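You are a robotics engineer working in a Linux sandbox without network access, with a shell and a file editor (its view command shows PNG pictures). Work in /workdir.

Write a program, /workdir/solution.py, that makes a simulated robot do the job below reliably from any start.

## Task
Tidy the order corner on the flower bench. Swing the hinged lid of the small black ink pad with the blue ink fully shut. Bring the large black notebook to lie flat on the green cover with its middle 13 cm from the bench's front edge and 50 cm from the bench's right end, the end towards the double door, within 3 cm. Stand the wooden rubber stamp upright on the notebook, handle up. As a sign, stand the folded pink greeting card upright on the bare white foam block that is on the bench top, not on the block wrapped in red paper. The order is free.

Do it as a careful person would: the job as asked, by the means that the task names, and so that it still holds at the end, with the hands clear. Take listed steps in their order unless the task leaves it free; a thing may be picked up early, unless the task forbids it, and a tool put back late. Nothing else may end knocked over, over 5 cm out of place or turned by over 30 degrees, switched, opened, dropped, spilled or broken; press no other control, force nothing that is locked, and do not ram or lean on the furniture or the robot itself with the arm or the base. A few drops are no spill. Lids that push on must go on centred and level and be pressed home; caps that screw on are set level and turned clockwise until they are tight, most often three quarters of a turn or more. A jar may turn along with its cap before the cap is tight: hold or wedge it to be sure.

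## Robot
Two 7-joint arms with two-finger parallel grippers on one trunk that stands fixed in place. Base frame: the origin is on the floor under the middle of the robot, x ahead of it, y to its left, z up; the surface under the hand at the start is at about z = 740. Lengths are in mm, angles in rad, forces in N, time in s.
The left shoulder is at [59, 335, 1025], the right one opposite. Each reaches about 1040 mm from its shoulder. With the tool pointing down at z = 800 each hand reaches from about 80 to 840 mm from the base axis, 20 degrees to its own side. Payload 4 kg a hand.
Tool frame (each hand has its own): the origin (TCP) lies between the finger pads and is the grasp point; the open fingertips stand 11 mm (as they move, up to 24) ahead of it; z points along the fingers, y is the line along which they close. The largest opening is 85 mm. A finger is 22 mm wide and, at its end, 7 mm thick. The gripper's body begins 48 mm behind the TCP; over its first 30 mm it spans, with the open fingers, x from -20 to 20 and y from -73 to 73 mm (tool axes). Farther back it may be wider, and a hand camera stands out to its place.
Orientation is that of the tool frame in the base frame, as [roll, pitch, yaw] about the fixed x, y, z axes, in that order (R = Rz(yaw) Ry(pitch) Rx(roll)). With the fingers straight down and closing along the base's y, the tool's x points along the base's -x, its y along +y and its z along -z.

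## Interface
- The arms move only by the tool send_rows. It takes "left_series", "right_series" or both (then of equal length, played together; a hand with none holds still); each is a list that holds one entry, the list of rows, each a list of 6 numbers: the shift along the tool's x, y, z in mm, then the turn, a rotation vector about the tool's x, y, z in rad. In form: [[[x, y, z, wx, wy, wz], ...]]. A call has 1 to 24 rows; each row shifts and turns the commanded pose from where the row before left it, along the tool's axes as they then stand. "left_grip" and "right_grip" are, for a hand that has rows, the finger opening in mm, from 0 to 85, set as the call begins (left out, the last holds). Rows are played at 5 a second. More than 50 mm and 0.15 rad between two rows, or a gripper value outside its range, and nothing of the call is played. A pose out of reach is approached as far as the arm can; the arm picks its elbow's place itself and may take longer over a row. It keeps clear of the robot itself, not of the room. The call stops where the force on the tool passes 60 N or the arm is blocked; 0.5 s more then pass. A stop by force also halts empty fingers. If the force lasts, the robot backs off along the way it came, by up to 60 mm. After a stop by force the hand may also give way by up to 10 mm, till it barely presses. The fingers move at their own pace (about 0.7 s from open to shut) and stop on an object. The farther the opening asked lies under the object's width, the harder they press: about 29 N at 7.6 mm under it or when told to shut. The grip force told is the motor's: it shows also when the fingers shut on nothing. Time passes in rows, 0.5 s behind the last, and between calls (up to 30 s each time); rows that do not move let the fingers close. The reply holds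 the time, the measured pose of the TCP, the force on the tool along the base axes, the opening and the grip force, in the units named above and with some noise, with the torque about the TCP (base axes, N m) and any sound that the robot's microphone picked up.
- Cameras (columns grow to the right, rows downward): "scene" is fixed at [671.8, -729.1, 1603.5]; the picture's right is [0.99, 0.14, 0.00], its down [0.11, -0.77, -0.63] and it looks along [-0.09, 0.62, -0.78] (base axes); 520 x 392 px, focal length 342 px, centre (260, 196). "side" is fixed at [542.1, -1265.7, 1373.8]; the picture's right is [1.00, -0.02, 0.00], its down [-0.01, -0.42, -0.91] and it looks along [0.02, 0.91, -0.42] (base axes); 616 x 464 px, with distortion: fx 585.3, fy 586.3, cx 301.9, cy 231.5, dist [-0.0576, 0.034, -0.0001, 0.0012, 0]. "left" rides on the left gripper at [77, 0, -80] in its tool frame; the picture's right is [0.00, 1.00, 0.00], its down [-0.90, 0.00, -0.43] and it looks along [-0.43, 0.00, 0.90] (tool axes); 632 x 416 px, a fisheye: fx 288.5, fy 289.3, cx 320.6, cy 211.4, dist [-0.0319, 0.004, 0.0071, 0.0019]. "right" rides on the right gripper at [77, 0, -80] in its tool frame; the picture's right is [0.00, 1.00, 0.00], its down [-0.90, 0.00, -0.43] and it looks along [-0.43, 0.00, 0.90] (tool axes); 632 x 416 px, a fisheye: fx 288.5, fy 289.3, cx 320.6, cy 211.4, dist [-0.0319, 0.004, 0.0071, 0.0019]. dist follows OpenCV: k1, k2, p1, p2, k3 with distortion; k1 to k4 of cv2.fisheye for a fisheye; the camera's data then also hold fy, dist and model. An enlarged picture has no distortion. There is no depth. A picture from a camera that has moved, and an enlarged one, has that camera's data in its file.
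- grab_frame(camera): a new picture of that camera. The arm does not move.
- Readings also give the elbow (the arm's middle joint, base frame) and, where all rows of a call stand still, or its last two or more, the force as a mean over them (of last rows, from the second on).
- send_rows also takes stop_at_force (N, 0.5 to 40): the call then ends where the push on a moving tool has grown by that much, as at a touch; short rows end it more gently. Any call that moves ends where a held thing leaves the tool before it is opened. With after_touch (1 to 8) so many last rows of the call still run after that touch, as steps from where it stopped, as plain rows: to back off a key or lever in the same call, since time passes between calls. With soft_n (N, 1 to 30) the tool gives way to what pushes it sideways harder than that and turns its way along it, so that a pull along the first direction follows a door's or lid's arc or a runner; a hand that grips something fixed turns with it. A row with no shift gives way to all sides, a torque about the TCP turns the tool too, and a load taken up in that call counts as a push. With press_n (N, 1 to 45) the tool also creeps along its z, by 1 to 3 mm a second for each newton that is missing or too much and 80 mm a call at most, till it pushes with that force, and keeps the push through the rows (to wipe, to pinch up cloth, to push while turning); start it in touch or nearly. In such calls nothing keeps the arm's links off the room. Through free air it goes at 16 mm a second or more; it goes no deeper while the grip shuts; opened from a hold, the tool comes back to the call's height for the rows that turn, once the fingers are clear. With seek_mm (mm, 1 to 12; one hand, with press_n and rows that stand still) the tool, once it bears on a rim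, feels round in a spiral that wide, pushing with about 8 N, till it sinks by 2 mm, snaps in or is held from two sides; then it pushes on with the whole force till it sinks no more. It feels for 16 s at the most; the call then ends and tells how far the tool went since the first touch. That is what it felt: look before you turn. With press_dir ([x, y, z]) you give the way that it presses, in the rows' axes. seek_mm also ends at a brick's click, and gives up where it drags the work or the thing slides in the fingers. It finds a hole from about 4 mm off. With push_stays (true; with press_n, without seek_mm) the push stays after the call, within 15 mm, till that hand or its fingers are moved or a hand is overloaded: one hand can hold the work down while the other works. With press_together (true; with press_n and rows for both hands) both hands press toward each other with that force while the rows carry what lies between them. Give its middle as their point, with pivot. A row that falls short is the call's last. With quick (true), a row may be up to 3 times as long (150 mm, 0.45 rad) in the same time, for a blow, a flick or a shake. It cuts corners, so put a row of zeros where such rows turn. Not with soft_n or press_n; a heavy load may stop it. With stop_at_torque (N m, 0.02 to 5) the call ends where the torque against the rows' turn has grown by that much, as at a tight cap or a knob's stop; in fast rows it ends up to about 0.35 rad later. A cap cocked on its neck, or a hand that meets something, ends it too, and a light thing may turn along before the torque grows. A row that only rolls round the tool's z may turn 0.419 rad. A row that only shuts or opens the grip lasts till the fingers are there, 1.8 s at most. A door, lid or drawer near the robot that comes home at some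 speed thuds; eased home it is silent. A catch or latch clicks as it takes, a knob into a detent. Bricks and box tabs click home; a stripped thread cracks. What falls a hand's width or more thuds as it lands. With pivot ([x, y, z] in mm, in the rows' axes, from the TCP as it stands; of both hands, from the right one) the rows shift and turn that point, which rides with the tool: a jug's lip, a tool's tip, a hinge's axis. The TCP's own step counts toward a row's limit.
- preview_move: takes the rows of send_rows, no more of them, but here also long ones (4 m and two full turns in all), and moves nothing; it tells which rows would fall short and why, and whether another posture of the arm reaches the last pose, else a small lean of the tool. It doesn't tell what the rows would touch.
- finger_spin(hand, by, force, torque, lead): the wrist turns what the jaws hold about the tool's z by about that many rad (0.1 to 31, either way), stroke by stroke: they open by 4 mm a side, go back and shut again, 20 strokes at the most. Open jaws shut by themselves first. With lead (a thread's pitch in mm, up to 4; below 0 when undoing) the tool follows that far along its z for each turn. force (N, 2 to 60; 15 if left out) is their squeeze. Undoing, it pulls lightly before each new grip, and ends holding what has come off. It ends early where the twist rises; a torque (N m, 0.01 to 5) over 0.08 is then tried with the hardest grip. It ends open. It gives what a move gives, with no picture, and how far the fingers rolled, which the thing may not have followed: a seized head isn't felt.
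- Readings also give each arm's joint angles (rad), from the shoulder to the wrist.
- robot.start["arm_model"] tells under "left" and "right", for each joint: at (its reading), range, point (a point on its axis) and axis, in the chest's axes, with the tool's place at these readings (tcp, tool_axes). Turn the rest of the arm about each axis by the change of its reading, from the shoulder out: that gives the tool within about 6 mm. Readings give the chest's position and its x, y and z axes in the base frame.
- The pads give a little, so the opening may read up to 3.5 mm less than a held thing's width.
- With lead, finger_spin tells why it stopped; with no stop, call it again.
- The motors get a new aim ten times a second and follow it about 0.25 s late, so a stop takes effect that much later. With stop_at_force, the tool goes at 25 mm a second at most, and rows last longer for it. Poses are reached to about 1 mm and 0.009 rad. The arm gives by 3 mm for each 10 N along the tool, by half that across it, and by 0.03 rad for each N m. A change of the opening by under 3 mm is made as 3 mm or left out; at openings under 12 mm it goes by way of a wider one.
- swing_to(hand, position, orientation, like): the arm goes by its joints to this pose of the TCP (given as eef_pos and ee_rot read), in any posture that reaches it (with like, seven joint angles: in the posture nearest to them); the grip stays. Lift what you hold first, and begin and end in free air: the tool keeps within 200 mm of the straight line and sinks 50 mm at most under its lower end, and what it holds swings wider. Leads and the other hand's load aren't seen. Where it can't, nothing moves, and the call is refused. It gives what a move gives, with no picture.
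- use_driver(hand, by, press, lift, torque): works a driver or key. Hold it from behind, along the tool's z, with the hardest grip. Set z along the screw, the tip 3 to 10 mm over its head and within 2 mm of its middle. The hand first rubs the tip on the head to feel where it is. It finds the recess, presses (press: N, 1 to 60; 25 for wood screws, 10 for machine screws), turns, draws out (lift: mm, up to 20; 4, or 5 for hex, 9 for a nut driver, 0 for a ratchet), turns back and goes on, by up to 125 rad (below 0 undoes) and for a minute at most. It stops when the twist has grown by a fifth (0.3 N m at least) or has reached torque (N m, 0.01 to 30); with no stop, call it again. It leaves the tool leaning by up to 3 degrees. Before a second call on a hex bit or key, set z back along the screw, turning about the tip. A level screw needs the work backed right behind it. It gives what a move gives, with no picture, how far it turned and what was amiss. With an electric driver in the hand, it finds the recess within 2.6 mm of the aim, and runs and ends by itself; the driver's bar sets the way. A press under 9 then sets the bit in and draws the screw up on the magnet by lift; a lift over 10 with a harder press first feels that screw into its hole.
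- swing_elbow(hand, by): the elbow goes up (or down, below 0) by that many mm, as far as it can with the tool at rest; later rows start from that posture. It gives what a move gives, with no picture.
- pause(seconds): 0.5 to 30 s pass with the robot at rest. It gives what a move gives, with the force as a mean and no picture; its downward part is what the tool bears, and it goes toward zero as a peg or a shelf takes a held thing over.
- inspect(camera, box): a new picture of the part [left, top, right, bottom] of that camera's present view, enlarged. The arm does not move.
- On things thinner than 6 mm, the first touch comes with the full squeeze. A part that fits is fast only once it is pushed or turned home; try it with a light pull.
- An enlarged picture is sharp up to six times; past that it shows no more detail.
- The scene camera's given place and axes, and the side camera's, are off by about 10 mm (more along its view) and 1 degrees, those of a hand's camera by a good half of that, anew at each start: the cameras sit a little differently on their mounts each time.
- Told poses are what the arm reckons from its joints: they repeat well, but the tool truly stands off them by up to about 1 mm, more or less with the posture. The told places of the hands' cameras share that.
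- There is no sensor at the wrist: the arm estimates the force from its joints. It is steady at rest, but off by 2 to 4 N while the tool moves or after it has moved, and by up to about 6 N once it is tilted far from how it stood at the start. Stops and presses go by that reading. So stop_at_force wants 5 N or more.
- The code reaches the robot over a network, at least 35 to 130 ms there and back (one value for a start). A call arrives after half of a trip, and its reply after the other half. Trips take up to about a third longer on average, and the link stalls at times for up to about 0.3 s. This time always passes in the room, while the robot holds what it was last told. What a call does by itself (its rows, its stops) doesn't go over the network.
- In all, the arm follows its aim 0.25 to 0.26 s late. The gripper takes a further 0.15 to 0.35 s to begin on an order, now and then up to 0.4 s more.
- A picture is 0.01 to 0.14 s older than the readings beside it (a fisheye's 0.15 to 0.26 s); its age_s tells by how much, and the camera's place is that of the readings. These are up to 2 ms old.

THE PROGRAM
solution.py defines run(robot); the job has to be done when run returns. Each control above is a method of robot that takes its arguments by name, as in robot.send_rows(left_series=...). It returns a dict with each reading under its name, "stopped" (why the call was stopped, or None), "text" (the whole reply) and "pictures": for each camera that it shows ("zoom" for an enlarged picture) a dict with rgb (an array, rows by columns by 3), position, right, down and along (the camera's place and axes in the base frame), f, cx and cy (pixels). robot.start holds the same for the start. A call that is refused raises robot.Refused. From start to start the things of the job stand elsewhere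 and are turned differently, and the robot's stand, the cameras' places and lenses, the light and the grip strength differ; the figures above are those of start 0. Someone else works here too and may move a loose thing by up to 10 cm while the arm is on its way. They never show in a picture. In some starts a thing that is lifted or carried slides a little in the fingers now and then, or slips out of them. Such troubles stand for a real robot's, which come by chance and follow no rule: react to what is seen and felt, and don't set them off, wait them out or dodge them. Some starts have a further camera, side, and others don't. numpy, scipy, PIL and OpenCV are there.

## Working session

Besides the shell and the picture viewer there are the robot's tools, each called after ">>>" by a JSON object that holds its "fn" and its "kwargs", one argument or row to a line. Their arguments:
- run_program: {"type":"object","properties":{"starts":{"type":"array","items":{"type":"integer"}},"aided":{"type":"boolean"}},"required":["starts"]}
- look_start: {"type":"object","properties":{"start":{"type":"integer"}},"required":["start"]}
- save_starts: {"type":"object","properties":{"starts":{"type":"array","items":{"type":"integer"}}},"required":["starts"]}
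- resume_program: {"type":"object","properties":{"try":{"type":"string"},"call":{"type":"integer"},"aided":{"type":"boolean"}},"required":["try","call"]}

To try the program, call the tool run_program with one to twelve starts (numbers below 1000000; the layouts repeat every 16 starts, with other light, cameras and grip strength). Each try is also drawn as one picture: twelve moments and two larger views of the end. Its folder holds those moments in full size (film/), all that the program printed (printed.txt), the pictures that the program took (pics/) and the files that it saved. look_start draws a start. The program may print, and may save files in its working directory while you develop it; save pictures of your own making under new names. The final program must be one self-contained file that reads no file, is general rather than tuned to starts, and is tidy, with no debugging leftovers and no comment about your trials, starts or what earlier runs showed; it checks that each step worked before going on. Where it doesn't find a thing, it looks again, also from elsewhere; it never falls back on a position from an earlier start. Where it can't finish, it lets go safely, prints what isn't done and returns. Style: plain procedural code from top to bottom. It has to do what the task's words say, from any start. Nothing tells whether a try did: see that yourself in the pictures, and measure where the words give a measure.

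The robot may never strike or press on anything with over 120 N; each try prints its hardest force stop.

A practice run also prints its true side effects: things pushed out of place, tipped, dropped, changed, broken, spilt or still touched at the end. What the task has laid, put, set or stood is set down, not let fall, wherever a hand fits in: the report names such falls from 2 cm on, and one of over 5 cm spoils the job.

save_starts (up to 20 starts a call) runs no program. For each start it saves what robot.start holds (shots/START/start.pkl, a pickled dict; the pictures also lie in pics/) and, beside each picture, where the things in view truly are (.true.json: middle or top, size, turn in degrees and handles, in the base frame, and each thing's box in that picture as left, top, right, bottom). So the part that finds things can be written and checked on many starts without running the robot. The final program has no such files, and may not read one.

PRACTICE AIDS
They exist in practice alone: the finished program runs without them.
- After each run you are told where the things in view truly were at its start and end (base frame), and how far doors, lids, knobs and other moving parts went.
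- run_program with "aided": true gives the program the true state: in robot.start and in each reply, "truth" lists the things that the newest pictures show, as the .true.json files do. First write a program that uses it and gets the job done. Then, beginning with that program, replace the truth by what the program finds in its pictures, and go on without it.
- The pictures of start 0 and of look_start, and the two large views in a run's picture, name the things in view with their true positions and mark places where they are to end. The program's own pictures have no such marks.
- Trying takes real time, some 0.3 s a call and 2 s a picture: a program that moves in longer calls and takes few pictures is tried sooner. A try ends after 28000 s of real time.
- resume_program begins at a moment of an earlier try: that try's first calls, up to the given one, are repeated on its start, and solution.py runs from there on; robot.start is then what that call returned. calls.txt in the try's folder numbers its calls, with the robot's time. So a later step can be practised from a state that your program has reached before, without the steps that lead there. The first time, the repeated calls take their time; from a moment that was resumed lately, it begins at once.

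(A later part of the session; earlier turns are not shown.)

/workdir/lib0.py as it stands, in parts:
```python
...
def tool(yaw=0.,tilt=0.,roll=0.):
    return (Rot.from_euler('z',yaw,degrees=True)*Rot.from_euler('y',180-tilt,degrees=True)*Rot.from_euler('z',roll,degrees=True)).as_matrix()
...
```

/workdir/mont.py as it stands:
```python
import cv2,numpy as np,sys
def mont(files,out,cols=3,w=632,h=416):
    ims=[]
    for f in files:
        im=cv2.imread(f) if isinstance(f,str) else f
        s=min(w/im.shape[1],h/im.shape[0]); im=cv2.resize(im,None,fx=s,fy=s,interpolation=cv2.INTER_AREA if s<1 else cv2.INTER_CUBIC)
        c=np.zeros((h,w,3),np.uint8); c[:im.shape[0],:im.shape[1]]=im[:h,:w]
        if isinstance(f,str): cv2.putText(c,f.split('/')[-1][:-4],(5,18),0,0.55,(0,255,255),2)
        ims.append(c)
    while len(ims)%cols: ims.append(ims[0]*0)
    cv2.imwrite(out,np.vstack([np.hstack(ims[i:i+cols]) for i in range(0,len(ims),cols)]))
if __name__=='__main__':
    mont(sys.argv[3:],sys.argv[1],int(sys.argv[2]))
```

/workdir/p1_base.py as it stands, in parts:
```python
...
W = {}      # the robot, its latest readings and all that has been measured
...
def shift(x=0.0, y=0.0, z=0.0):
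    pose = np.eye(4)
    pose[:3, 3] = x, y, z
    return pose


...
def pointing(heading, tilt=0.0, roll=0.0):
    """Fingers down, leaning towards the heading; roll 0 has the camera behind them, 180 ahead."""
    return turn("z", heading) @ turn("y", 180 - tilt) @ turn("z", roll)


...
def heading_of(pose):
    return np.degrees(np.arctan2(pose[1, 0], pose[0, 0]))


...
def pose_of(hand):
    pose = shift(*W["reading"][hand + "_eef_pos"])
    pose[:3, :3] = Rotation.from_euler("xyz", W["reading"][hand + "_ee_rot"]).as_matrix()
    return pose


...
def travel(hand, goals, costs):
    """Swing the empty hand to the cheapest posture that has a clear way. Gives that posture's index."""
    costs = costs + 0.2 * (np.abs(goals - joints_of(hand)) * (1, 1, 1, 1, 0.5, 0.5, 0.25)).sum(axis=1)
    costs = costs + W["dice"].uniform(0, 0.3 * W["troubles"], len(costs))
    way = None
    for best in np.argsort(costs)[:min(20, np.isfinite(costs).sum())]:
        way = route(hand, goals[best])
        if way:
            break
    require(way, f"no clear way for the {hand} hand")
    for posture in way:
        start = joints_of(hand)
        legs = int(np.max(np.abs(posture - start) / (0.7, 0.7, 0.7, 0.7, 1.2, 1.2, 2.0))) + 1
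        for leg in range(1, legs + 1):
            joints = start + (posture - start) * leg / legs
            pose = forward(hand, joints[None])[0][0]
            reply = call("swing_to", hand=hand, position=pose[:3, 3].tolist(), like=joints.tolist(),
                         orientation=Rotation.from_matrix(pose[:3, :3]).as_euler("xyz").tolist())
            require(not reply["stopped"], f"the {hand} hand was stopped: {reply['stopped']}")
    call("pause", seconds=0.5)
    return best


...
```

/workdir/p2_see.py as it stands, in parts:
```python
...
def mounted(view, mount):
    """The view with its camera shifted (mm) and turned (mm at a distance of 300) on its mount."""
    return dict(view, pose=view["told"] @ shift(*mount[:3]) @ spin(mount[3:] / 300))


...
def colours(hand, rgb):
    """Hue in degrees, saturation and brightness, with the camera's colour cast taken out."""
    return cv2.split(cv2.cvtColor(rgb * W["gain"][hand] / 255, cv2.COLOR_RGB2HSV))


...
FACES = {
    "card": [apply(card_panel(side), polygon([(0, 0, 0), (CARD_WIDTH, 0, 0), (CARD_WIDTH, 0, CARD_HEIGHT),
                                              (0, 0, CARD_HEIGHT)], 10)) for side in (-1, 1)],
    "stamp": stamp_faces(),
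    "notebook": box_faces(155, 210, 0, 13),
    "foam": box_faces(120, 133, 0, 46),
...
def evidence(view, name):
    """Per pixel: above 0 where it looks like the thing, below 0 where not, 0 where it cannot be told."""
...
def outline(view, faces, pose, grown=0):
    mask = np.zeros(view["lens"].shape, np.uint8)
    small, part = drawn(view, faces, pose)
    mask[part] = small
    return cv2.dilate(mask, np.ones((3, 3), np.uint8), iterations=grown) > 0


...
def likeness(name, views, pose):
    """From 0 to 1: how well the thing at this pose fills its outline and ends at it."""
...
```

```bash
cd /workdir; wc -l p1_base.py p2_see.py p3_jobs.py; head -175 runs/006_start0/trace.txt | grep -v "travel\|no hand can\|shut_lid ->\|still_there pad" | cut -c1-220
```

```text
  364 p1_base.py
  380 p2_see.py
  421 p3_jobs.py
 1165 total
   0.0 #1      TRUE lid [636.0, -260.0, 788.0, 0.0, 0.0] 110.2
   0.0 #1      TRUE notebook [485.0, 197.0, 746.0, -60.0, 0.0] 
   0.0 #1      TRUE stamp [636.0, -507.0, 779.0, -19.0, 0.0] 
   0.0 #1      TRUE card [633.0, 514.0, 814.0, 17.0, 0.0] 
   0.0 #1      TRUE foam [859.0, 276.0, 763.0, -54.0, 0.0] 
   0.0 #1      TRUE pad [580.0, -260.0, 747.0, 0.0, 0.0] 
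   0.0 #2 rough_bench (394.8 -516.3 740.0 h0 l0) 
  28.7 #16 calibrate right True [-4.6  2.5  5.   0.8  1.8  1.1] [2.4s]
  50.2 #28 calibrate left True [ 0.3  0.4 -1.   0.5 -1.1  0.7] [1.6s]
  50.2 #28 rough_bench (397.0 -515.0 740.0 h0 l0) 
  50.2 #28 measure_bench (382.5 -529.3 740.0 h-0 l0) -0.00 
  50.2 #28 detect foam [6, 7, 8, 9] rests1 1.00 (862.8 276.2 740.0 h127 l0) 
  50.2 #28 detect ink [2, 3, 4, 5] rests1 1.00 (580.6 -260.2 740.0 h180 l0) 
  50.2 #28 detect notebook [6, 7, 8, 9] rests1 0.98 (488.0 193.5 740.0 h119 l0) 
  50.2 #28 detect stamp [2, 3, 4, 5] rests1 0.95 (636.2 -508.0 740.0 h157 l0) 
  50.2 #28 detect card [6, 7, 8, 9] rests1 1.00 (633.7 498.6 740.0 h34 l0) 
  50.2 #28 attempt survey -> None [13.1s]
 169.5 #78 still_there foam [15] True 1.00 (861.8 274.2 740.0 h127 l0) 
 174.4 #81 still_there card [16] True 1.00 (634.7 498.6 740.0 h34 l0) 
 179.6 #83 plan_transfer left card 97 ways 
 182.7 #84    send_rows left 4 {'left_grip': 16.0} [633.3, 366.4, 1002.3] F [0.8, -0.9, 0.6] gap 15.5  
 187.4 #86 get_ready card left hold [ 32.  24. 143.] z [ 0.55  0.16 -0.82] x [0.79 0.23 0.57] heading 4 
 187.4 #87 still_there card [17] True 0.98 (633.7 498.6 740.0 h34 l0) 
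 191.6 #88    send_rows left 17 {'stop_at_force': 10} [627.3, 511.9, 927.9] F [-0.3, 0.1, 2.0] gap 15.5  
 191.6 #89 still_there card [18] True 0.83 (633.7 498.1 740.0 h34 l0) 
 195.5 #90    send_rows left 15 {'stop_at_force': 8} [647.7, 536.0, 882.7] F [0.5, -0.7, 1.5] gap 15.5  
 197.3 #91      TRUE card [634.0, 512.0, 814.0, 18.0, 0.0] 
 197.3 #91    send_rows left 4 {'left_grip': 0.0} [647.7, 536.0, 882.8] F [0.5, -0.6, 1.6] gap 1.2  
 199.5 #92      TRUE card [634.0, 512.0, 845.0, 18.0, 0.0] 
 199.5 #92    send_rows left 8 {} [647.7, 535.5, 913.7] F [1.0, 0.1, -0.1] gap 1.2  
 199.5 #94 hold_now card [19, 20] 0.93 (635.7 500.0 773.7 h34 l1) slid [ 2.5  0.  -2.5] 1.0deg 
 205.6 #95      TRUE card [792.0, 356.0, 872.0, -2.0, 0.0] 
 205.6 #95    send_rows left 24 {} [813.6, 373.7, 939.9] F [0.5, 0.7, 1.1] gap 1.2  
 208.6 #96      TRUE card [863.0, 285.0, 871.0, -12.0, 1.0] 
 208.6 #96    send_rows left 12 {} [887.8, 299.7, 938.5] F [1.4, 1.4, 1.6] gap 1.2  
 208.6 #98 hold_now card [21, 22] 0.95 (859.3 274.9 798.7 h3 l0) slid [1. 0. 1.] 0.5deg 
 208.6 #98 still_there foam [21, 22] True 0.99 (860.3 276.2 740.0 h126 l0) 
 210.5 #99      TRUE card [862.0, 286.0, 869.0, -12.0, 1.0] 
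 210.5 #99    send_rows left 3 {} [886.2, 300.8, 936.6] F [1.9, -0.5, 1.6] gap 1.2  
 212.7 #100      TRUE card [861.0, 286.0, 855.0, -12.0, 1.0] 
 212.7 #100      TRUE foam [859.0, 276.0, 760.0, -54.0, 0.0] 
 212.7 #100    send_rows left 8 {'stop_at_force': 6} [885.4, 300.7, 922.9] F [1.9, 1.3, 4.5] gap 1.2  
 214.5 #101      TRUE card [860.0, 285.0, 860.0, -12.0, 0.0] 
 214.5 #101      TRUE foam [859.0, 276.0, 763.0, -54.0, 0.0] 
 214.5 #101    send_rows left 4 {'left_grip': 20.0} [884.9, 301.2, 921.1] F [1.1, 0.8, 0.3] gap 20.1  
 217.1 #102    send_rows left 10 {} [843.0, 286.5, 988.7] F [-0.1, 1.0, 0.7] gap 20.1  
 218.4 #103    send_rows left 3 {} [844.0, 286.5, 986.9] F [0.9, -0.5, 1.3] gap 20.1  
 218.4 #103 attempt stand_card -> False [2.9s]
 223.6 #107 still_there foam [23] True 1.00 (861.3 275.7 740.0 h126 l0) 
 226.8 #110 still_there card [24] True 1.00 (856.8 272.5 786.0 h5 l0) 
 226.8 #110 attempt stand_card -> True 
 231.3 #113 still_there notebook [25] True 0.99 (488.0 192.5 740.0 h121 l0) 
 239.3 #117 still_there stamp [26] True 0.96 (636.2 -508.5 740.0 h156 l0) 
 248.3 #121    send_rows left 4 {'left_grip': 0.0} [488.2, 193.8, 976.6] F [0.7, -0.2, 0.7] gap 0.0  
 250.8 #123 get_ready notebook left  
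 250.8 #124 still_there notebook [27] True 0.98 (488.0 193.5 740.0 h121 l0) 
 256.0 #125    send_rows left 22 {'stop_at_force': 10} [487.4, 192.5, 840.9] F [-0.1, -0.4, 1.6] gap 0.0  
 256.0 #126 still_there notebook [28] True 0.97 (487.5 194.0 740.0 h121 l0) 
 259.9 #127      TRUE notebook [526.0, 138.0, 746.0, -63.0, 0.0] 
 259.9 #127    send_rows left 15 {'stop_at_force': 8} [488.0, 193.8, 784.7] F [0.5, 0.5, 0.5] gap 0.0  
 261.9 #128    send_rows left 11 {'stop_at_force': 6} [487.9, 193.8, 776.9] F [1.5, 0.2, 2.7] gap 0.0 STOP stopped in row 7 (left hand): the force on the tool changed  ['stopped in row 7 (left hand): the force on the too
 263.1 #129    send_rows left 3 {'press_n': 12} [487.9, 193.7, 776.9] F [-1.3, 1.0, 12.6] gap 0.0  
 268.5 #130      TRUE notebook [554.0, -73.0, 746.0, -63.0, 0.0] 
 268.5 #130    send_rows left 24 {'press_n': 12} [516.3, -17.5, 776.8] F [-1.3, 5.9, 12.5] gap 0.0  
 269.8 #131      TRUE notebook [554.0, -82.0, 746.0, -63.0, 0.0] 
 269.8 #131    send_rows left 3 {'press_n': 12} [516.7, -26.8, 776.8] F [-1.3, 4.9, 13.0] gap 0.0  
 272.6 #132    send_rows left 11 {} [514.9, -28.1, 849.7] F [1.5, -0.8, -1.3] gap 0.0  
 274.4 #133    send_rows left 6 {} [516.0, -27.0, 939.4] F [0.6, -0.1, -0.6] gap 0.0  
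 274.4 #133 attempt lay_notebook -> False 
 276.9 #136 still_there notebook [29] False 0.97 (512.6 -29.3 740.0 h121 l0) 
 287.3 #140 detect notebook [29, 30] rests1 0.99 (557.9 -86.9 740.0 h117 l0) 
 291.9 #143 still_there stamp [31] True 0.97 (636.2 -506.0 740.0 h159 l0) 
 297.0 #146    send_rows left 4 {'left_grip': 0.0} [427.9, -77.6, 955.3] F [0.9, -0.1, -0.4] gap 0.0  
 300.7 #148 get_ready notebook left  
 300.7 #149 still_there notebook [32] True 0.98 (556.9 -85.4 740.0 h117 l0) 
 305.9 #150    send_rows left 22 {'stop_at_force': 10} [556.3, -85.4, 839.0] F [0.6, 0.6, 1.7] gap 0.0  
 305.9 #151 still_there notebook [33] True 0.98 (556.4 -84.4 740.0 h117 l0) 
 309.8 #152    send_rows left 15 {'stop_at_force': 8} [556.3, -84.2, 784.6] F [1.8, 0.1, 1.2] gap 0.0  
 312.1 #153    send_rows left 11 {'stop_at_force': 6} [556.5, -84.3, 776.7] F [0.7, -0.2, 2.1] gap 0.0 STOP stopped in row 8 (left hand): the force on the tool changed  ['stopped in row 8 (left hand): the force on the to
 313.3 #154    send_rows left 3 {'press_n': 12} [556.6, -84.4, 776.6] F [-2.5, 2.8, 11.9] gap 0.0  
 315.9 #155      TRUE notebook [516.0, -34.0, 746.0, -65.0, 0.0] 
 315.9 #155    send_rows left 10 {'press_n': 12} [517.0, -34.7, 776.8] F [5.7, -5.4, 11.8] gap 0.0  
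 318.7 #156    send_rows left 11 {} [512.8, -29.4, 846.7] F [0.8, -0.5, -1.1] gap 0.0  
 320.5 #157    send_rows left 6 {} [515.4, -34.2, 939.0] F [0.8, -0.5, 0.2] gap 0.0  
 320.5 #157 attempt lay_notebook -> False [2.9s]
 323.0 #160 still_there notebook [34] True 0.98 (517.6 -36.3 740.0 h115 l0) 
 326.6 #163 still_there stamp [35] True 0.97 (636.2 -506.0 740.0 h166 l0) 
 331.6 #166    send_rows left 4 {'left_grip': 0.0} [512.8, -28.6, 976.1] F [1.1, -0.4, 0.7] gap 0.0  
 333.9 #168 get_ready notebook left  
 333.9 #169 still_there notebook [36] True 0.98 (518.1 -36.3 740.0 h116 l0) 
 339.2 #170    send_rows left 22 {'stop_at_force': 10} [518.0, -36.1, 838.9] F [1.1, 0.2, 1.7] gap 0.0  
 339.2 #171 still_there notebook [37] True 0.98 (517.1 -35.3 740.0 h116 l0) 
 343.1 #172    send_rows left 15 {'stop_at_force': 8} [516.5, -35.4, 785.0] F [0.5, -0.2, 2.1] gap 0.0  
 345.4 #173    send_rows left 11 {'stop_at_force': 6} [516.9, -35.6, 777.0] F [1.4, 1.1, 1.2] gap 0.0 STOP stopped in row 9 (left hand): the force on the tool changed  ['stopped in row 9 (left hand): the force on the too
 346.6 #174    send_rows left 3 {'press_n': 12} [516.9, -35.7, 777.0] F [-1.8, 4.1, 12.2] gap 0.0  
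 347.8 #175      TRUE notebook [514.0, -32.0, 746.0, -65.0, 0.0] 
 347.8 #175    send_rows left 3 {'press_n': 12} [514.8, -33.4, 776.7] F [1.9, -2.9, 9.7] gap 0.0  
 350.4 #176    send_rows left 10 {} [511.7, -29.1, 848.3] F [0.2, 0.8, -0.8] gap 0.0  
 352.3 #177    send_rows left 6 {} [514.3, -32.7, 939.0] F [0.2, -1.0, -0.9] gap 0.0  
 352.3 #177 attempt lay_notebook -> False [1.6s]
 354.8 #180 still_there notebook [38] True 0.99 (516.1 -34.3 740.0 h116 l0) 
 354.8 #180 attempt lay_notebook -> True 
 357.3 #183 still_there notebook [39] True 0.99 (516.1 -34.3 740.0 h116 l0) 
 360.8 #186 still_there stamp [40] True 0.97 (636.7 -506.5 740.0 h164 l0) 
 370.4 #189 plan_transfer right stamp 1596 ways [4.0s]
 376.4 #190    send_rows right 4 {'right_grip': 60.0} [570.4, -620.4, 967.3] F [1.3, -0.3, 0.6] gap 60.5  
 380.5 #192 get_ready stamp right hold [ 0.  0. 58.] z [ 0.  0. -1.] x [-0. -1. -0.] heading 154 [4.4s]
 380.5 #193 still_there stamp [41] True 0.97 (634.7 -508.5 740.0 h164 l0) 
 385.4 #194    send_rows right 20 {'stop_at_force': 10} [634.4, -507.4, 853.0] F [-0.7, -1.1, 1.2] gap 60.5  
 385.4 #195 still_there stamp [42] True 0.97 (635.7 -509.5 740.0 h161 l0) 
 389.3 #196    send_rows right 15 {'stop_at_force': 8} [636.1, -509.8, 797.5] F [-1.1, -0.7, 0.5] gap 60.1  
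 391.3 #197    send_rows right 4 {'right_grip': 0.0} [636.3, -509.8, 797.9] F [-1.1, -0.9, 0.6] gap 31.3  
 393.3 #198      TRUE stamp [636.0, -507.0, 807.0, -19.0, 0.0] 
```

View /workdir/runs/006_start0/film.png

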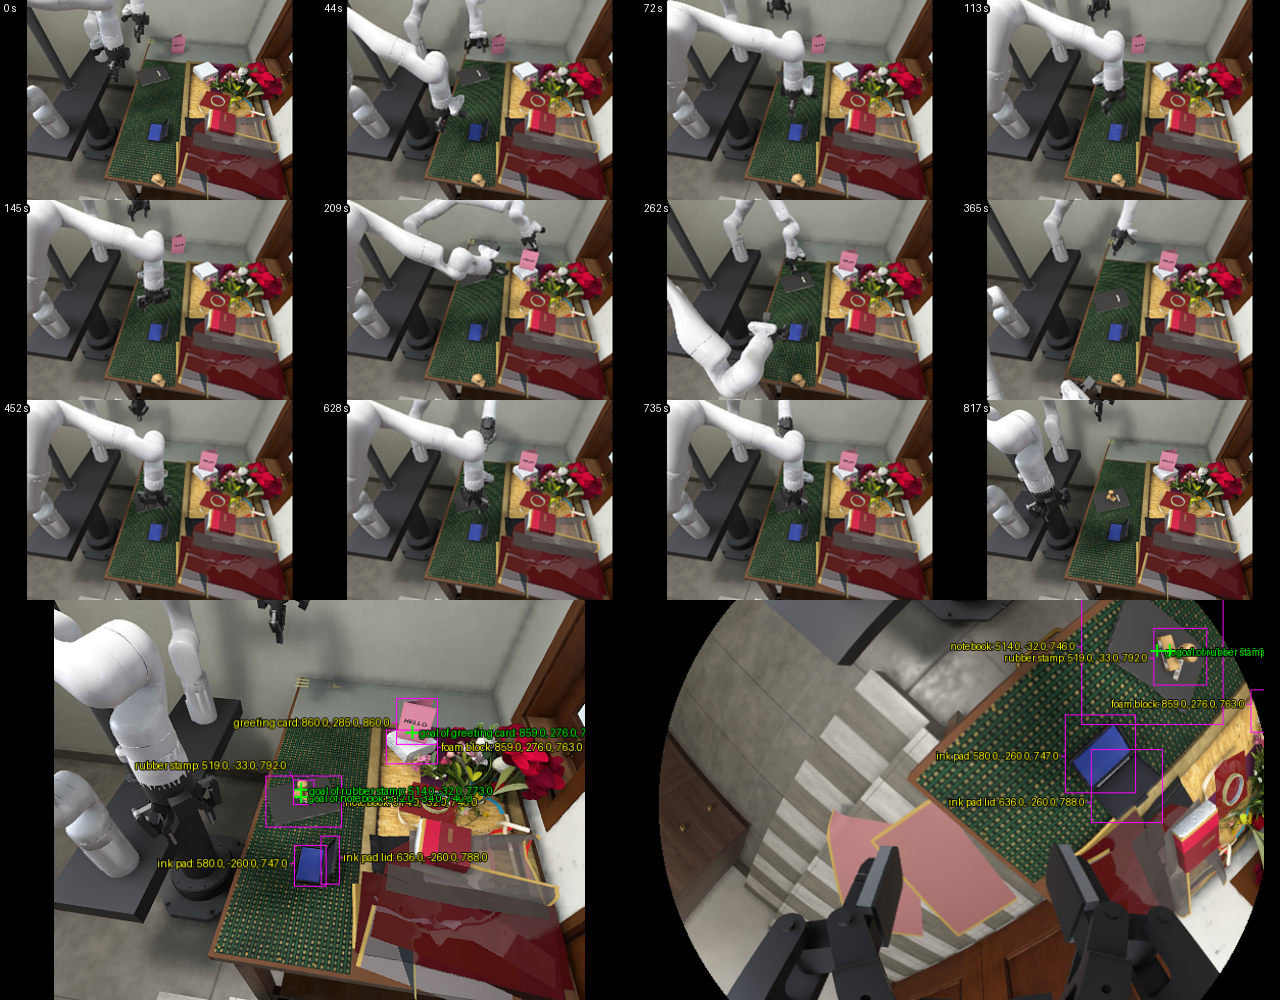

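```bash
cd /workdir; cat > off.py <<'EOF'
import pickle,time,sys
exec(open('/workdir/p1_base.py').read()+open('/workdir/p2_see.py').read()+open('/workdir/p3_jobs.py').read())
from mont import mont
D={}
def load(d):
    D.update(pickle.load(open(d+'/views.pkl','rb'))); W.update(D['W']); W['dice']=np.random.default_rng(0); W['troubles']=0
def V(n):
    s=D['views'][n]; v=dict(s); v['rgb']=s['rgb'].astype(np.float32); sh=v['rgb'].shape[:2]
    v=mounted(v,W['mount'][v['hand']]); v['pixels']=np.dstack(np.indices(sh)[::-1])
    v['lens']=np.linalg.norm((v['pixels']-v['centre'])/v['focal'],axis=-1)<1.05
    v['arms']=np.unpackbits(s['arms'])[:sh[0]*sh[1]].reshape(sh)>0
    W['reading']=dict(s['reading']); W['things']=dict(s['things']); W['lid']=s['lid']
    for k in('reading','things','lid'): v.pop(k)
    return v
def over(name,v,pose,plain=False):
    e=evidence(v,name); im=v['rgb'].copy()*1.2
    if not plain: im[e==0]*=0.5; im[e>0]=im[e>0]*0.6+[0,100,100]
    if pose is not None:
        o=outline(v,FACES[name],pose).astype(np.uint8); im[(cv2.dilate(o,np.ones((3,3)))-o)>0]=[255,0,0]
    im=np.ascontiguousarray(np.clip(im,0,255).astype(np.uint8)[...,::-1]); cv2.putText(im,str(v.get('n','')),(5,18),0,0.6,(0,255,255),2)
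    return im
if __name__=='__main__':
    load(sys.argv[1]); ims=[]
    for a in sys.argv[3:]:
        name,n=a.split(':'); v=V(int(n)); v['n']=n
        if name=='raw': ims.append(np.ascontiguousarray(v['rgb'].astype(np.uint8)[...,::-1])); continue
        pose=W['things'].get('pad' if name=='ink' else name)
        if n and int(n)+1<len(D['views']): 
            for k in (1,2):
                q=D['views'][min(int(n)+k,len(D['views'])-1)]['things'].get('pad' if name=='ink' else name)
                if q is not None and pose is not None and likeness(name,[v],q)>likeness(name,[v],pose): pose=q
        if pose is not None: print(a,round(likeness(name,[v],pose),2))
        ims.append(over(name,v,pose))
    mont(ims,sys.argv[2],min(3,len(ims)))
EOF
python3 off.py runs/006_start0 v/a.png card:17 card:18 card:19 card:20 card:21 card:22 notebook:28 stamp:42 stamp:43; sed -n 175,260p runs/006_start0/trace.txt | grep -v "travel\|no hand can\|shut_lid ->\|still_there pad" | cut -c1-200 | head -40
```

```text
card:17 0.98
card:18 0.83
card:19 0.87
card:20 1.0
card:21 0.86
card:22 0.86
notebook:28 0.97
stamp:42 0.97
stamp:43 0.5
 393.3 #198      TRUE stamp [636.0, -507.0, 807.0, -19.0, 0.0] 
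 393.3 #198    send_rows right 7 {} [636.2, -509.9, 825.3] F [-1.3, 0.3, -0.5] gap 31.3  
 393.3 #200 hold_now stamp [43, 44] 0.90 (633.5 -515.3 757.5 h161 l12) slid [ 5.5 -0.  11. ] 11.5deg 
 399.3 #201      TRUE stamp [588.0, -321.0, 900.0, -16.0, 5.0] 
 399.3 #201    send_rows right 24 {} [587.4, -324.2, 918.0] F [-1.3, -1.3, -0.9] gap 31.3  
 404.7 #202      TRUE stamp [537.0, -125.0, 820.0, -18.0, 10.0] 
 404.7 #202    send_rows right 24 {} [536.4, -129.5, 837.3] F [0.1, -0.7, -0.5] gap 31.3  
 407.5 #203      TRUE stamp [515.0, -36.0, 819.0, -20.0, 11.0] 
 407.5 #203    send_rows right 11 {} [513.3, -41.4, 836.9] F [0.9, -0.5, 0.3] gap 31.3  
 407.5 #205 hold_now stamp [45, 46] 0.84 (517.1 -32.7 776.6 h154 l4) slid [-1.  0. -7.] 3.5deg 
 407.5 #205 still_there notebook [45, 46] True 0.96 (518.1 -35.8 740.0 h115 l0) 
 409.7 #206      TRUE stamp [517.0, -37.0, 805.0, -20.0, 8.0] 
 409.7 #206    send_rows right 5 {} [516.2, -40.7, 823.5] F [-0.7, -1.2, -0.4] gap 31.3  
 411.9 #207      TRUE stamp [517.0, -38.0, 793.0, -20.0, 8.0] 
 411.9 #207    send_rows right 8 {'stop_at_force': 6} [516.6, -41.6, 811.3] F [1.8, -0.2, 2.6] gap 31.3  
 414.0 #208      TRUE stamp [519.0, -33.0, 792.0, -20.0, 0.0] 
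 414.0 #208    send_rows right 4 {'right_grip': 64.0} [516.4, -41.3, 810.5] F [0.4, -0.8, 0.1] gap 64.5  
 416.8 #209    send_rows right 11 {} [511.3, -51.1, 890.0] F [0.1, -0.5, 1.6] gap 64.5  
 418.2 #210    send_rows right 4 {} [512.0, -51.2, 939.9] F [-0.5, -0.9, -0.4] gap 64.5  
 418.2 #210 attempt stand_stamp -> False [6.1s]
 430.2 #214 still_there notebook [47] True 0.98 (520.1 -39.3 740.0 h115 l0) 
 432.9 #217 still_there stamp [48] True 0.94 (521.6 -35.8 753.0 h150 l0) 
 432.9 #217 attempt stand_stamp -> True 
 545.8 #269 still_there foam [54] True 1.00 (861.3 275.7 740.0 h127 l0) 
 549.0 #272 still_there card [55] True 0.96 (853.3 272.5 786.0 h5 l0) 
 549.0 #272 attempt stand_card -> True 
 553.5 #275 still_there notebook [56] True 0.98 (516.1 -34.3 740.0 h116 l0) 
 553.5 #275 attempt lay_notebook -> True 
 556.0 #278 still_there notebook [57] True 0.98 (516.1 -34.8 740.0 h116 l0) 
 558.9 #281 still_there stamp [58] True 0.99 (521.1 -33.8 753.0 h159 l0) 
 558.9 #281 attempt stand_stamp -> True 
```

View /workdir/v/a.png

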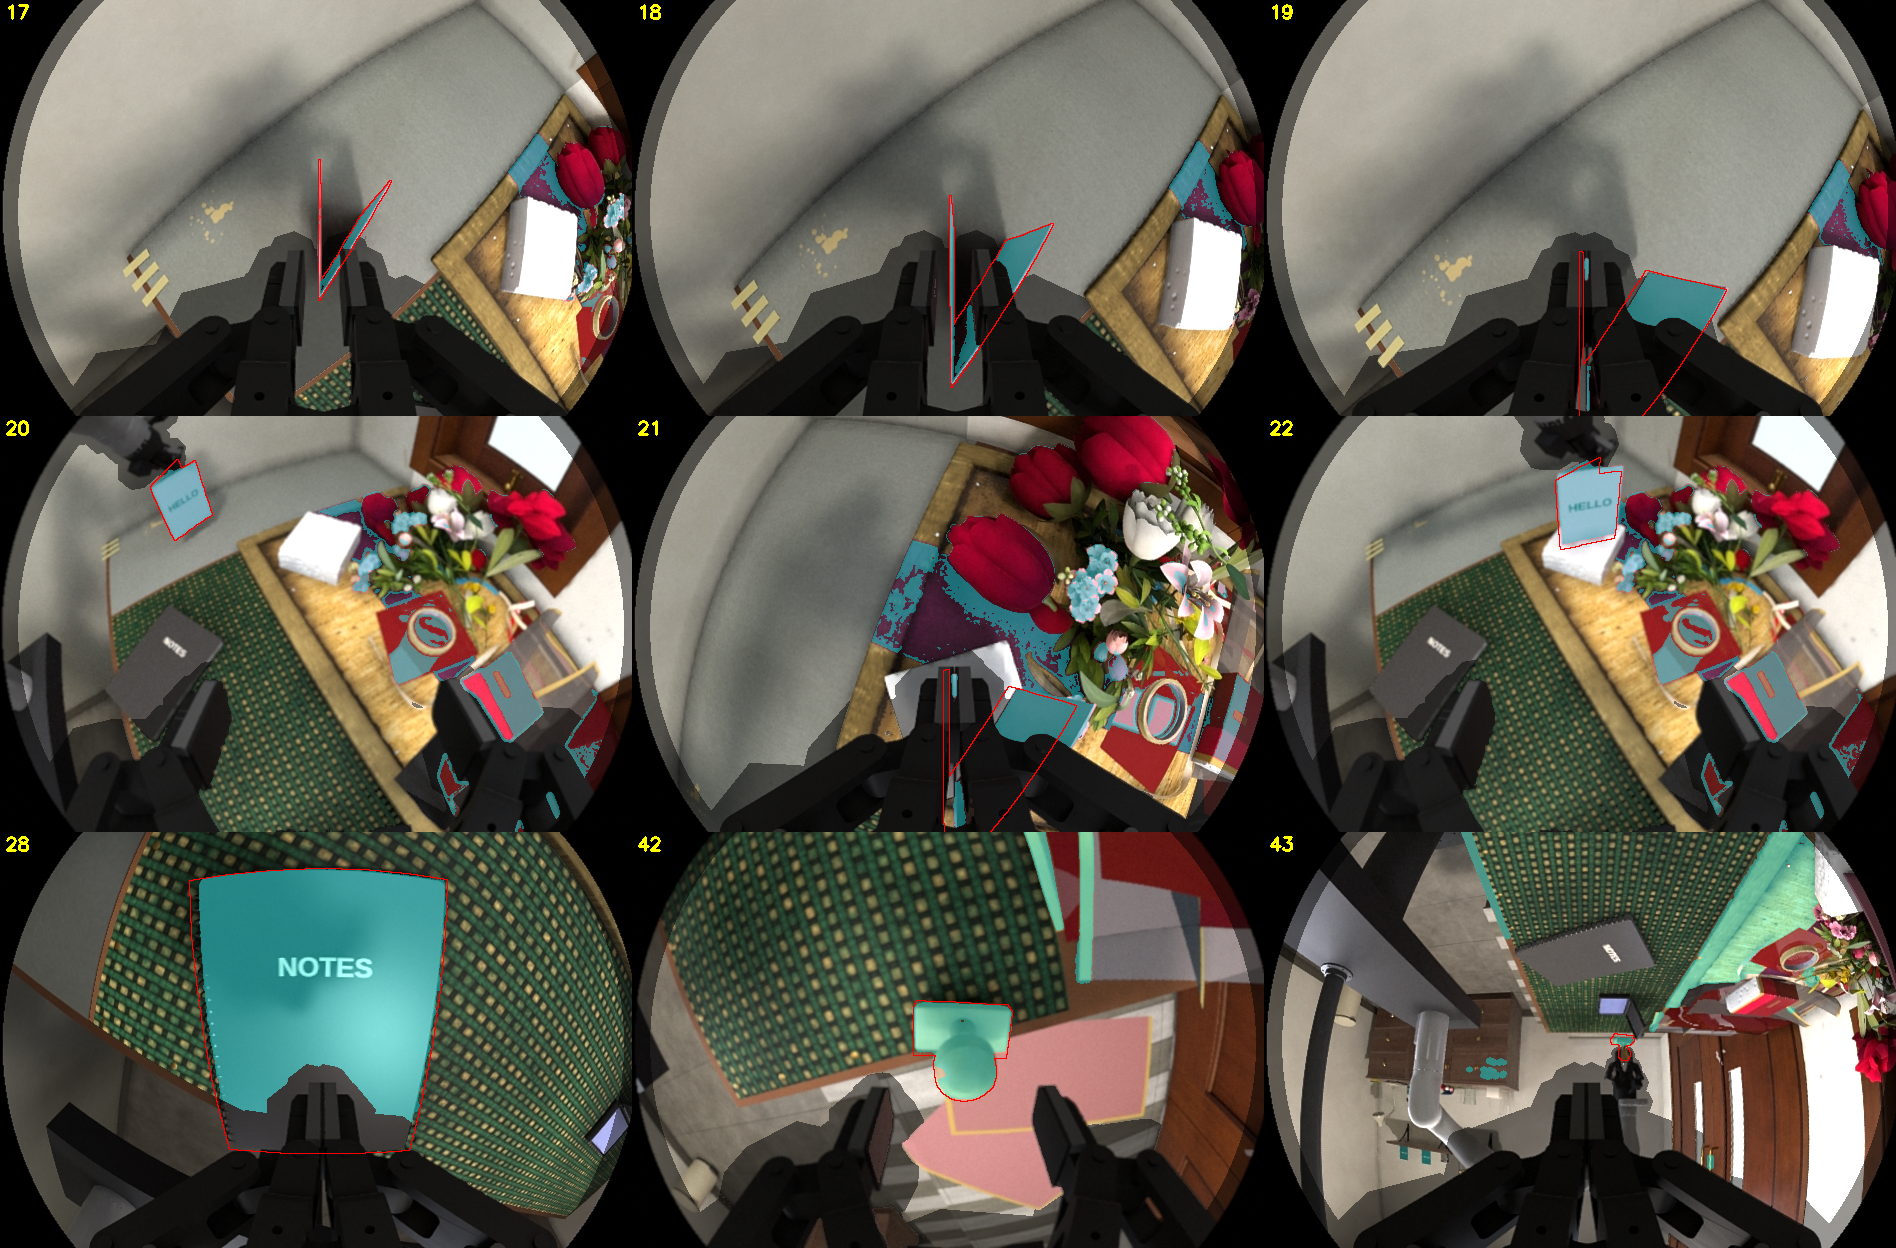

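```bash
cd /workdir; cat > t1.py <<'EOF'
from off import *
load('runs/006_start0'); ims=[]
for n,h in((44,'right'),(46,'right'),(45,'right')):
    v=V(n); tool=pose_of(h)
    hold=shift(z=58)@pointing(heading_of(W['things']['stamp']))
    print(tool[:3,3],W['things']['stamp'][:3,3])
    P=D['views'][44]['things']['stamp']; V(44); T=pose_of('right'); rel=np.linalg.inv(T)@shift(z=27.4)@P
    v=V(n); ims.append(over('stamp',v,tool@rel)); ims.append(over('stamp',v,None,True))
mont(ims,'v/a.png',2,948,624)
EOF
python3 t1.py
```

```text
[ 636.2 -509.9  825.3] [ 635.738521   -509.47238438  740.        ]
[513.3 -41.4 836.9] [ 633.54871389 -515.27015117  757.52746129]
[513.3 -41.4 836.9] [ 633.54871389 -515.27015117  757.52746129]
```

View /workdir/v/a.png

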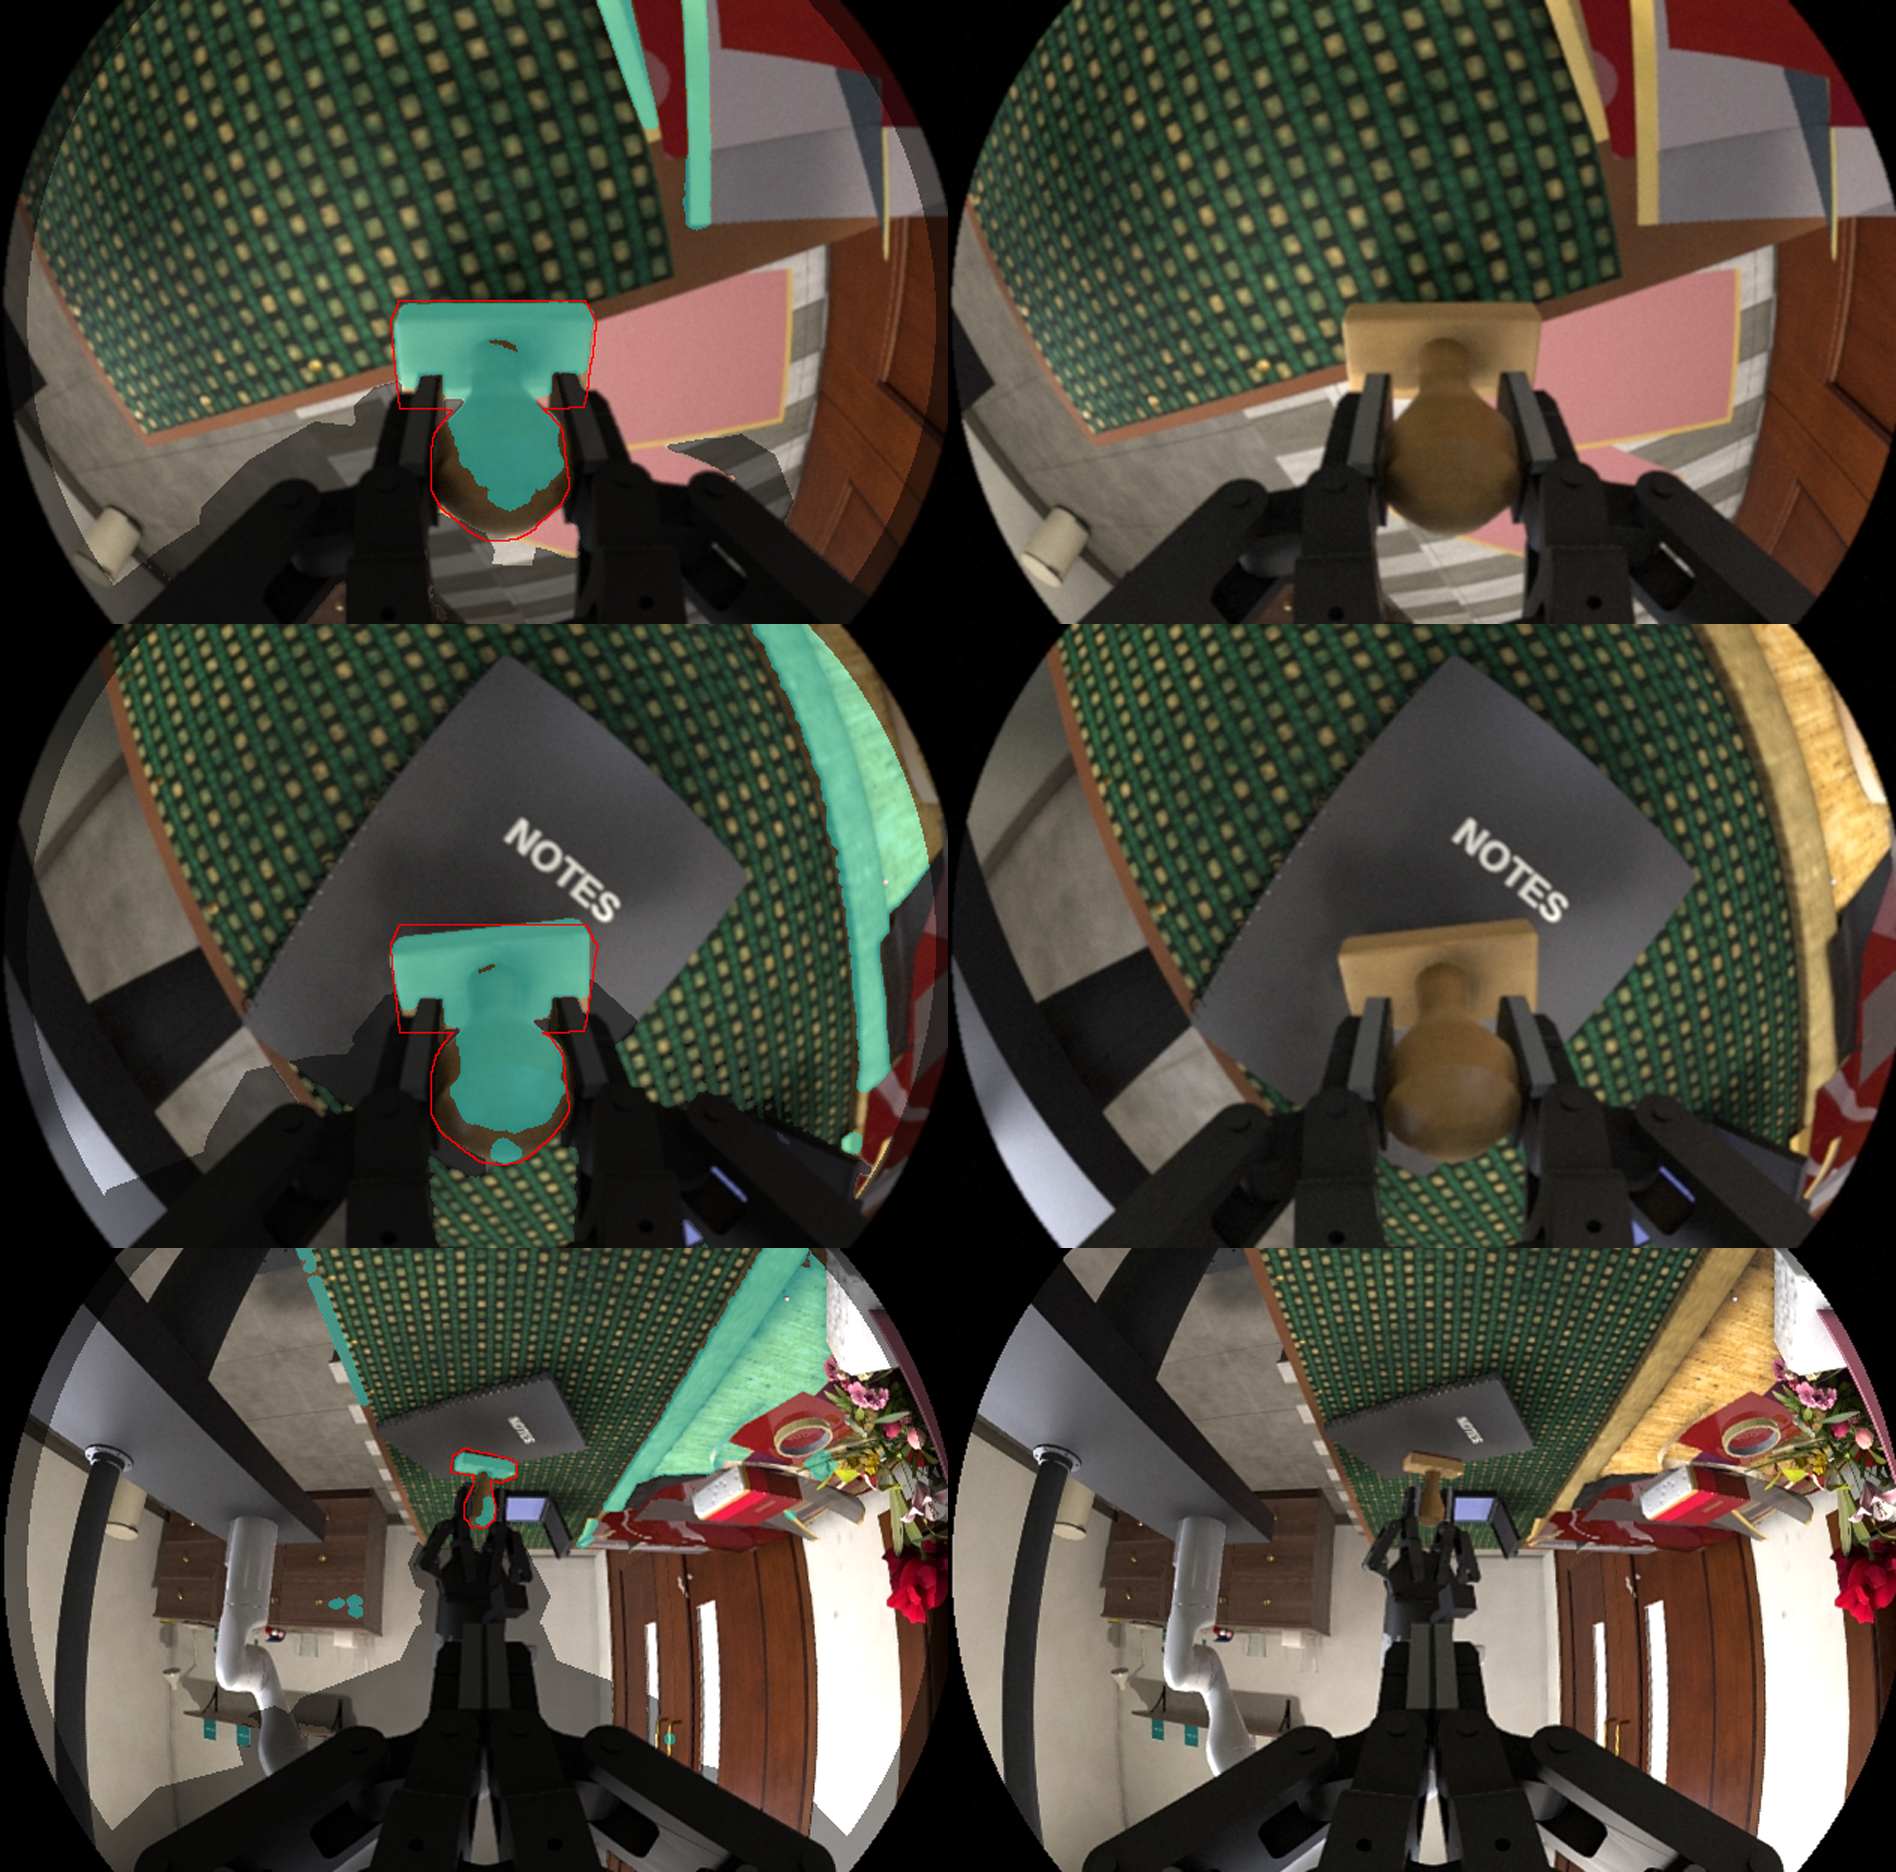

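```bash
cd /workdir; cat > t1.py <<'EOF'
from off import *
load('runs/006_start0')
v=V(46); h,s,val=colours('right',cv2.GaussianBlur(v['rgb'],(0,0),0.7))
for y in range(210,360,14): print(y,[(int(h[y,x]),round(float(s[y,x]),2),round(float(val[y,x]),2)) for x in (295,305,330,360,370)])
EOF
python3 t1.py
```

```text
210 [(35, 0.49, 0.38), (35, 0.5, 0.38), (36, 0.51, 0.39), (34, 0.47, 0.45), (34, 0.45, 0.45)]
224 [(36, 0.44, 0.52), (36, 0.45, 0.48), (36, 0.48, 0.31), (34, 0.45, 0.43), (36, 0.44, 0.47)]
238 [(36, 0.46, 0.48), (36, 0.45, 0.43), (34, 0.58, 0.33), (34, 0.45, 0.41), (36, 0.43, 0.49)]
252 [(36, 0.39, 0.28), (36, 0.45, 0.41), (34, 0.56, 0.33), (35, 0.44, 0.45), (37, 0.35, 0.11)]
266 [(34, 0.43, 0.24), (35, 0.44, 0.4), (33, 0.58, 0.32), (9, 0.04, 0.38), (39, 0.41, 0.11)]
280 [(45, 0.33, 0.13), (34, 0.57, 0.26), (34, 0.58, 0.33), (32, 0.56, 0.38), (34, 0.45, 0.36)]
294 [(36, 0.55, 0.12), (34, 0.58, 0.23), (35, 0.54, 0.33), (32, 0.57, 0.36), (35, 0.53, 0.33)]
308 [(38, 0.66, 0.09), (35, 0.54, 0.29), (35, 0.5, 0.32), (31, 0.41, 0.34), (33, 0.48, 0.34)]
322 [(35, 0.58, 0.14), (30, 0.42, 0.26), (34, 0.51, 0.3), (34, 0.45, 0.32), (34, 0.48, 0.25)]
336 [(32, 0.48, 0.13), (33, 0.32, 0.19), (36, 0.53, 0.26), (33, 0.49, 0.24), (35, 0.47, 0.18)]
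350 [(8, 0.01, 0.25), (15, 0.02, 0.27), (35, 0.45, 0.27), (99, 0.26, 0.27), (80, 0.29, 0.2)]
```

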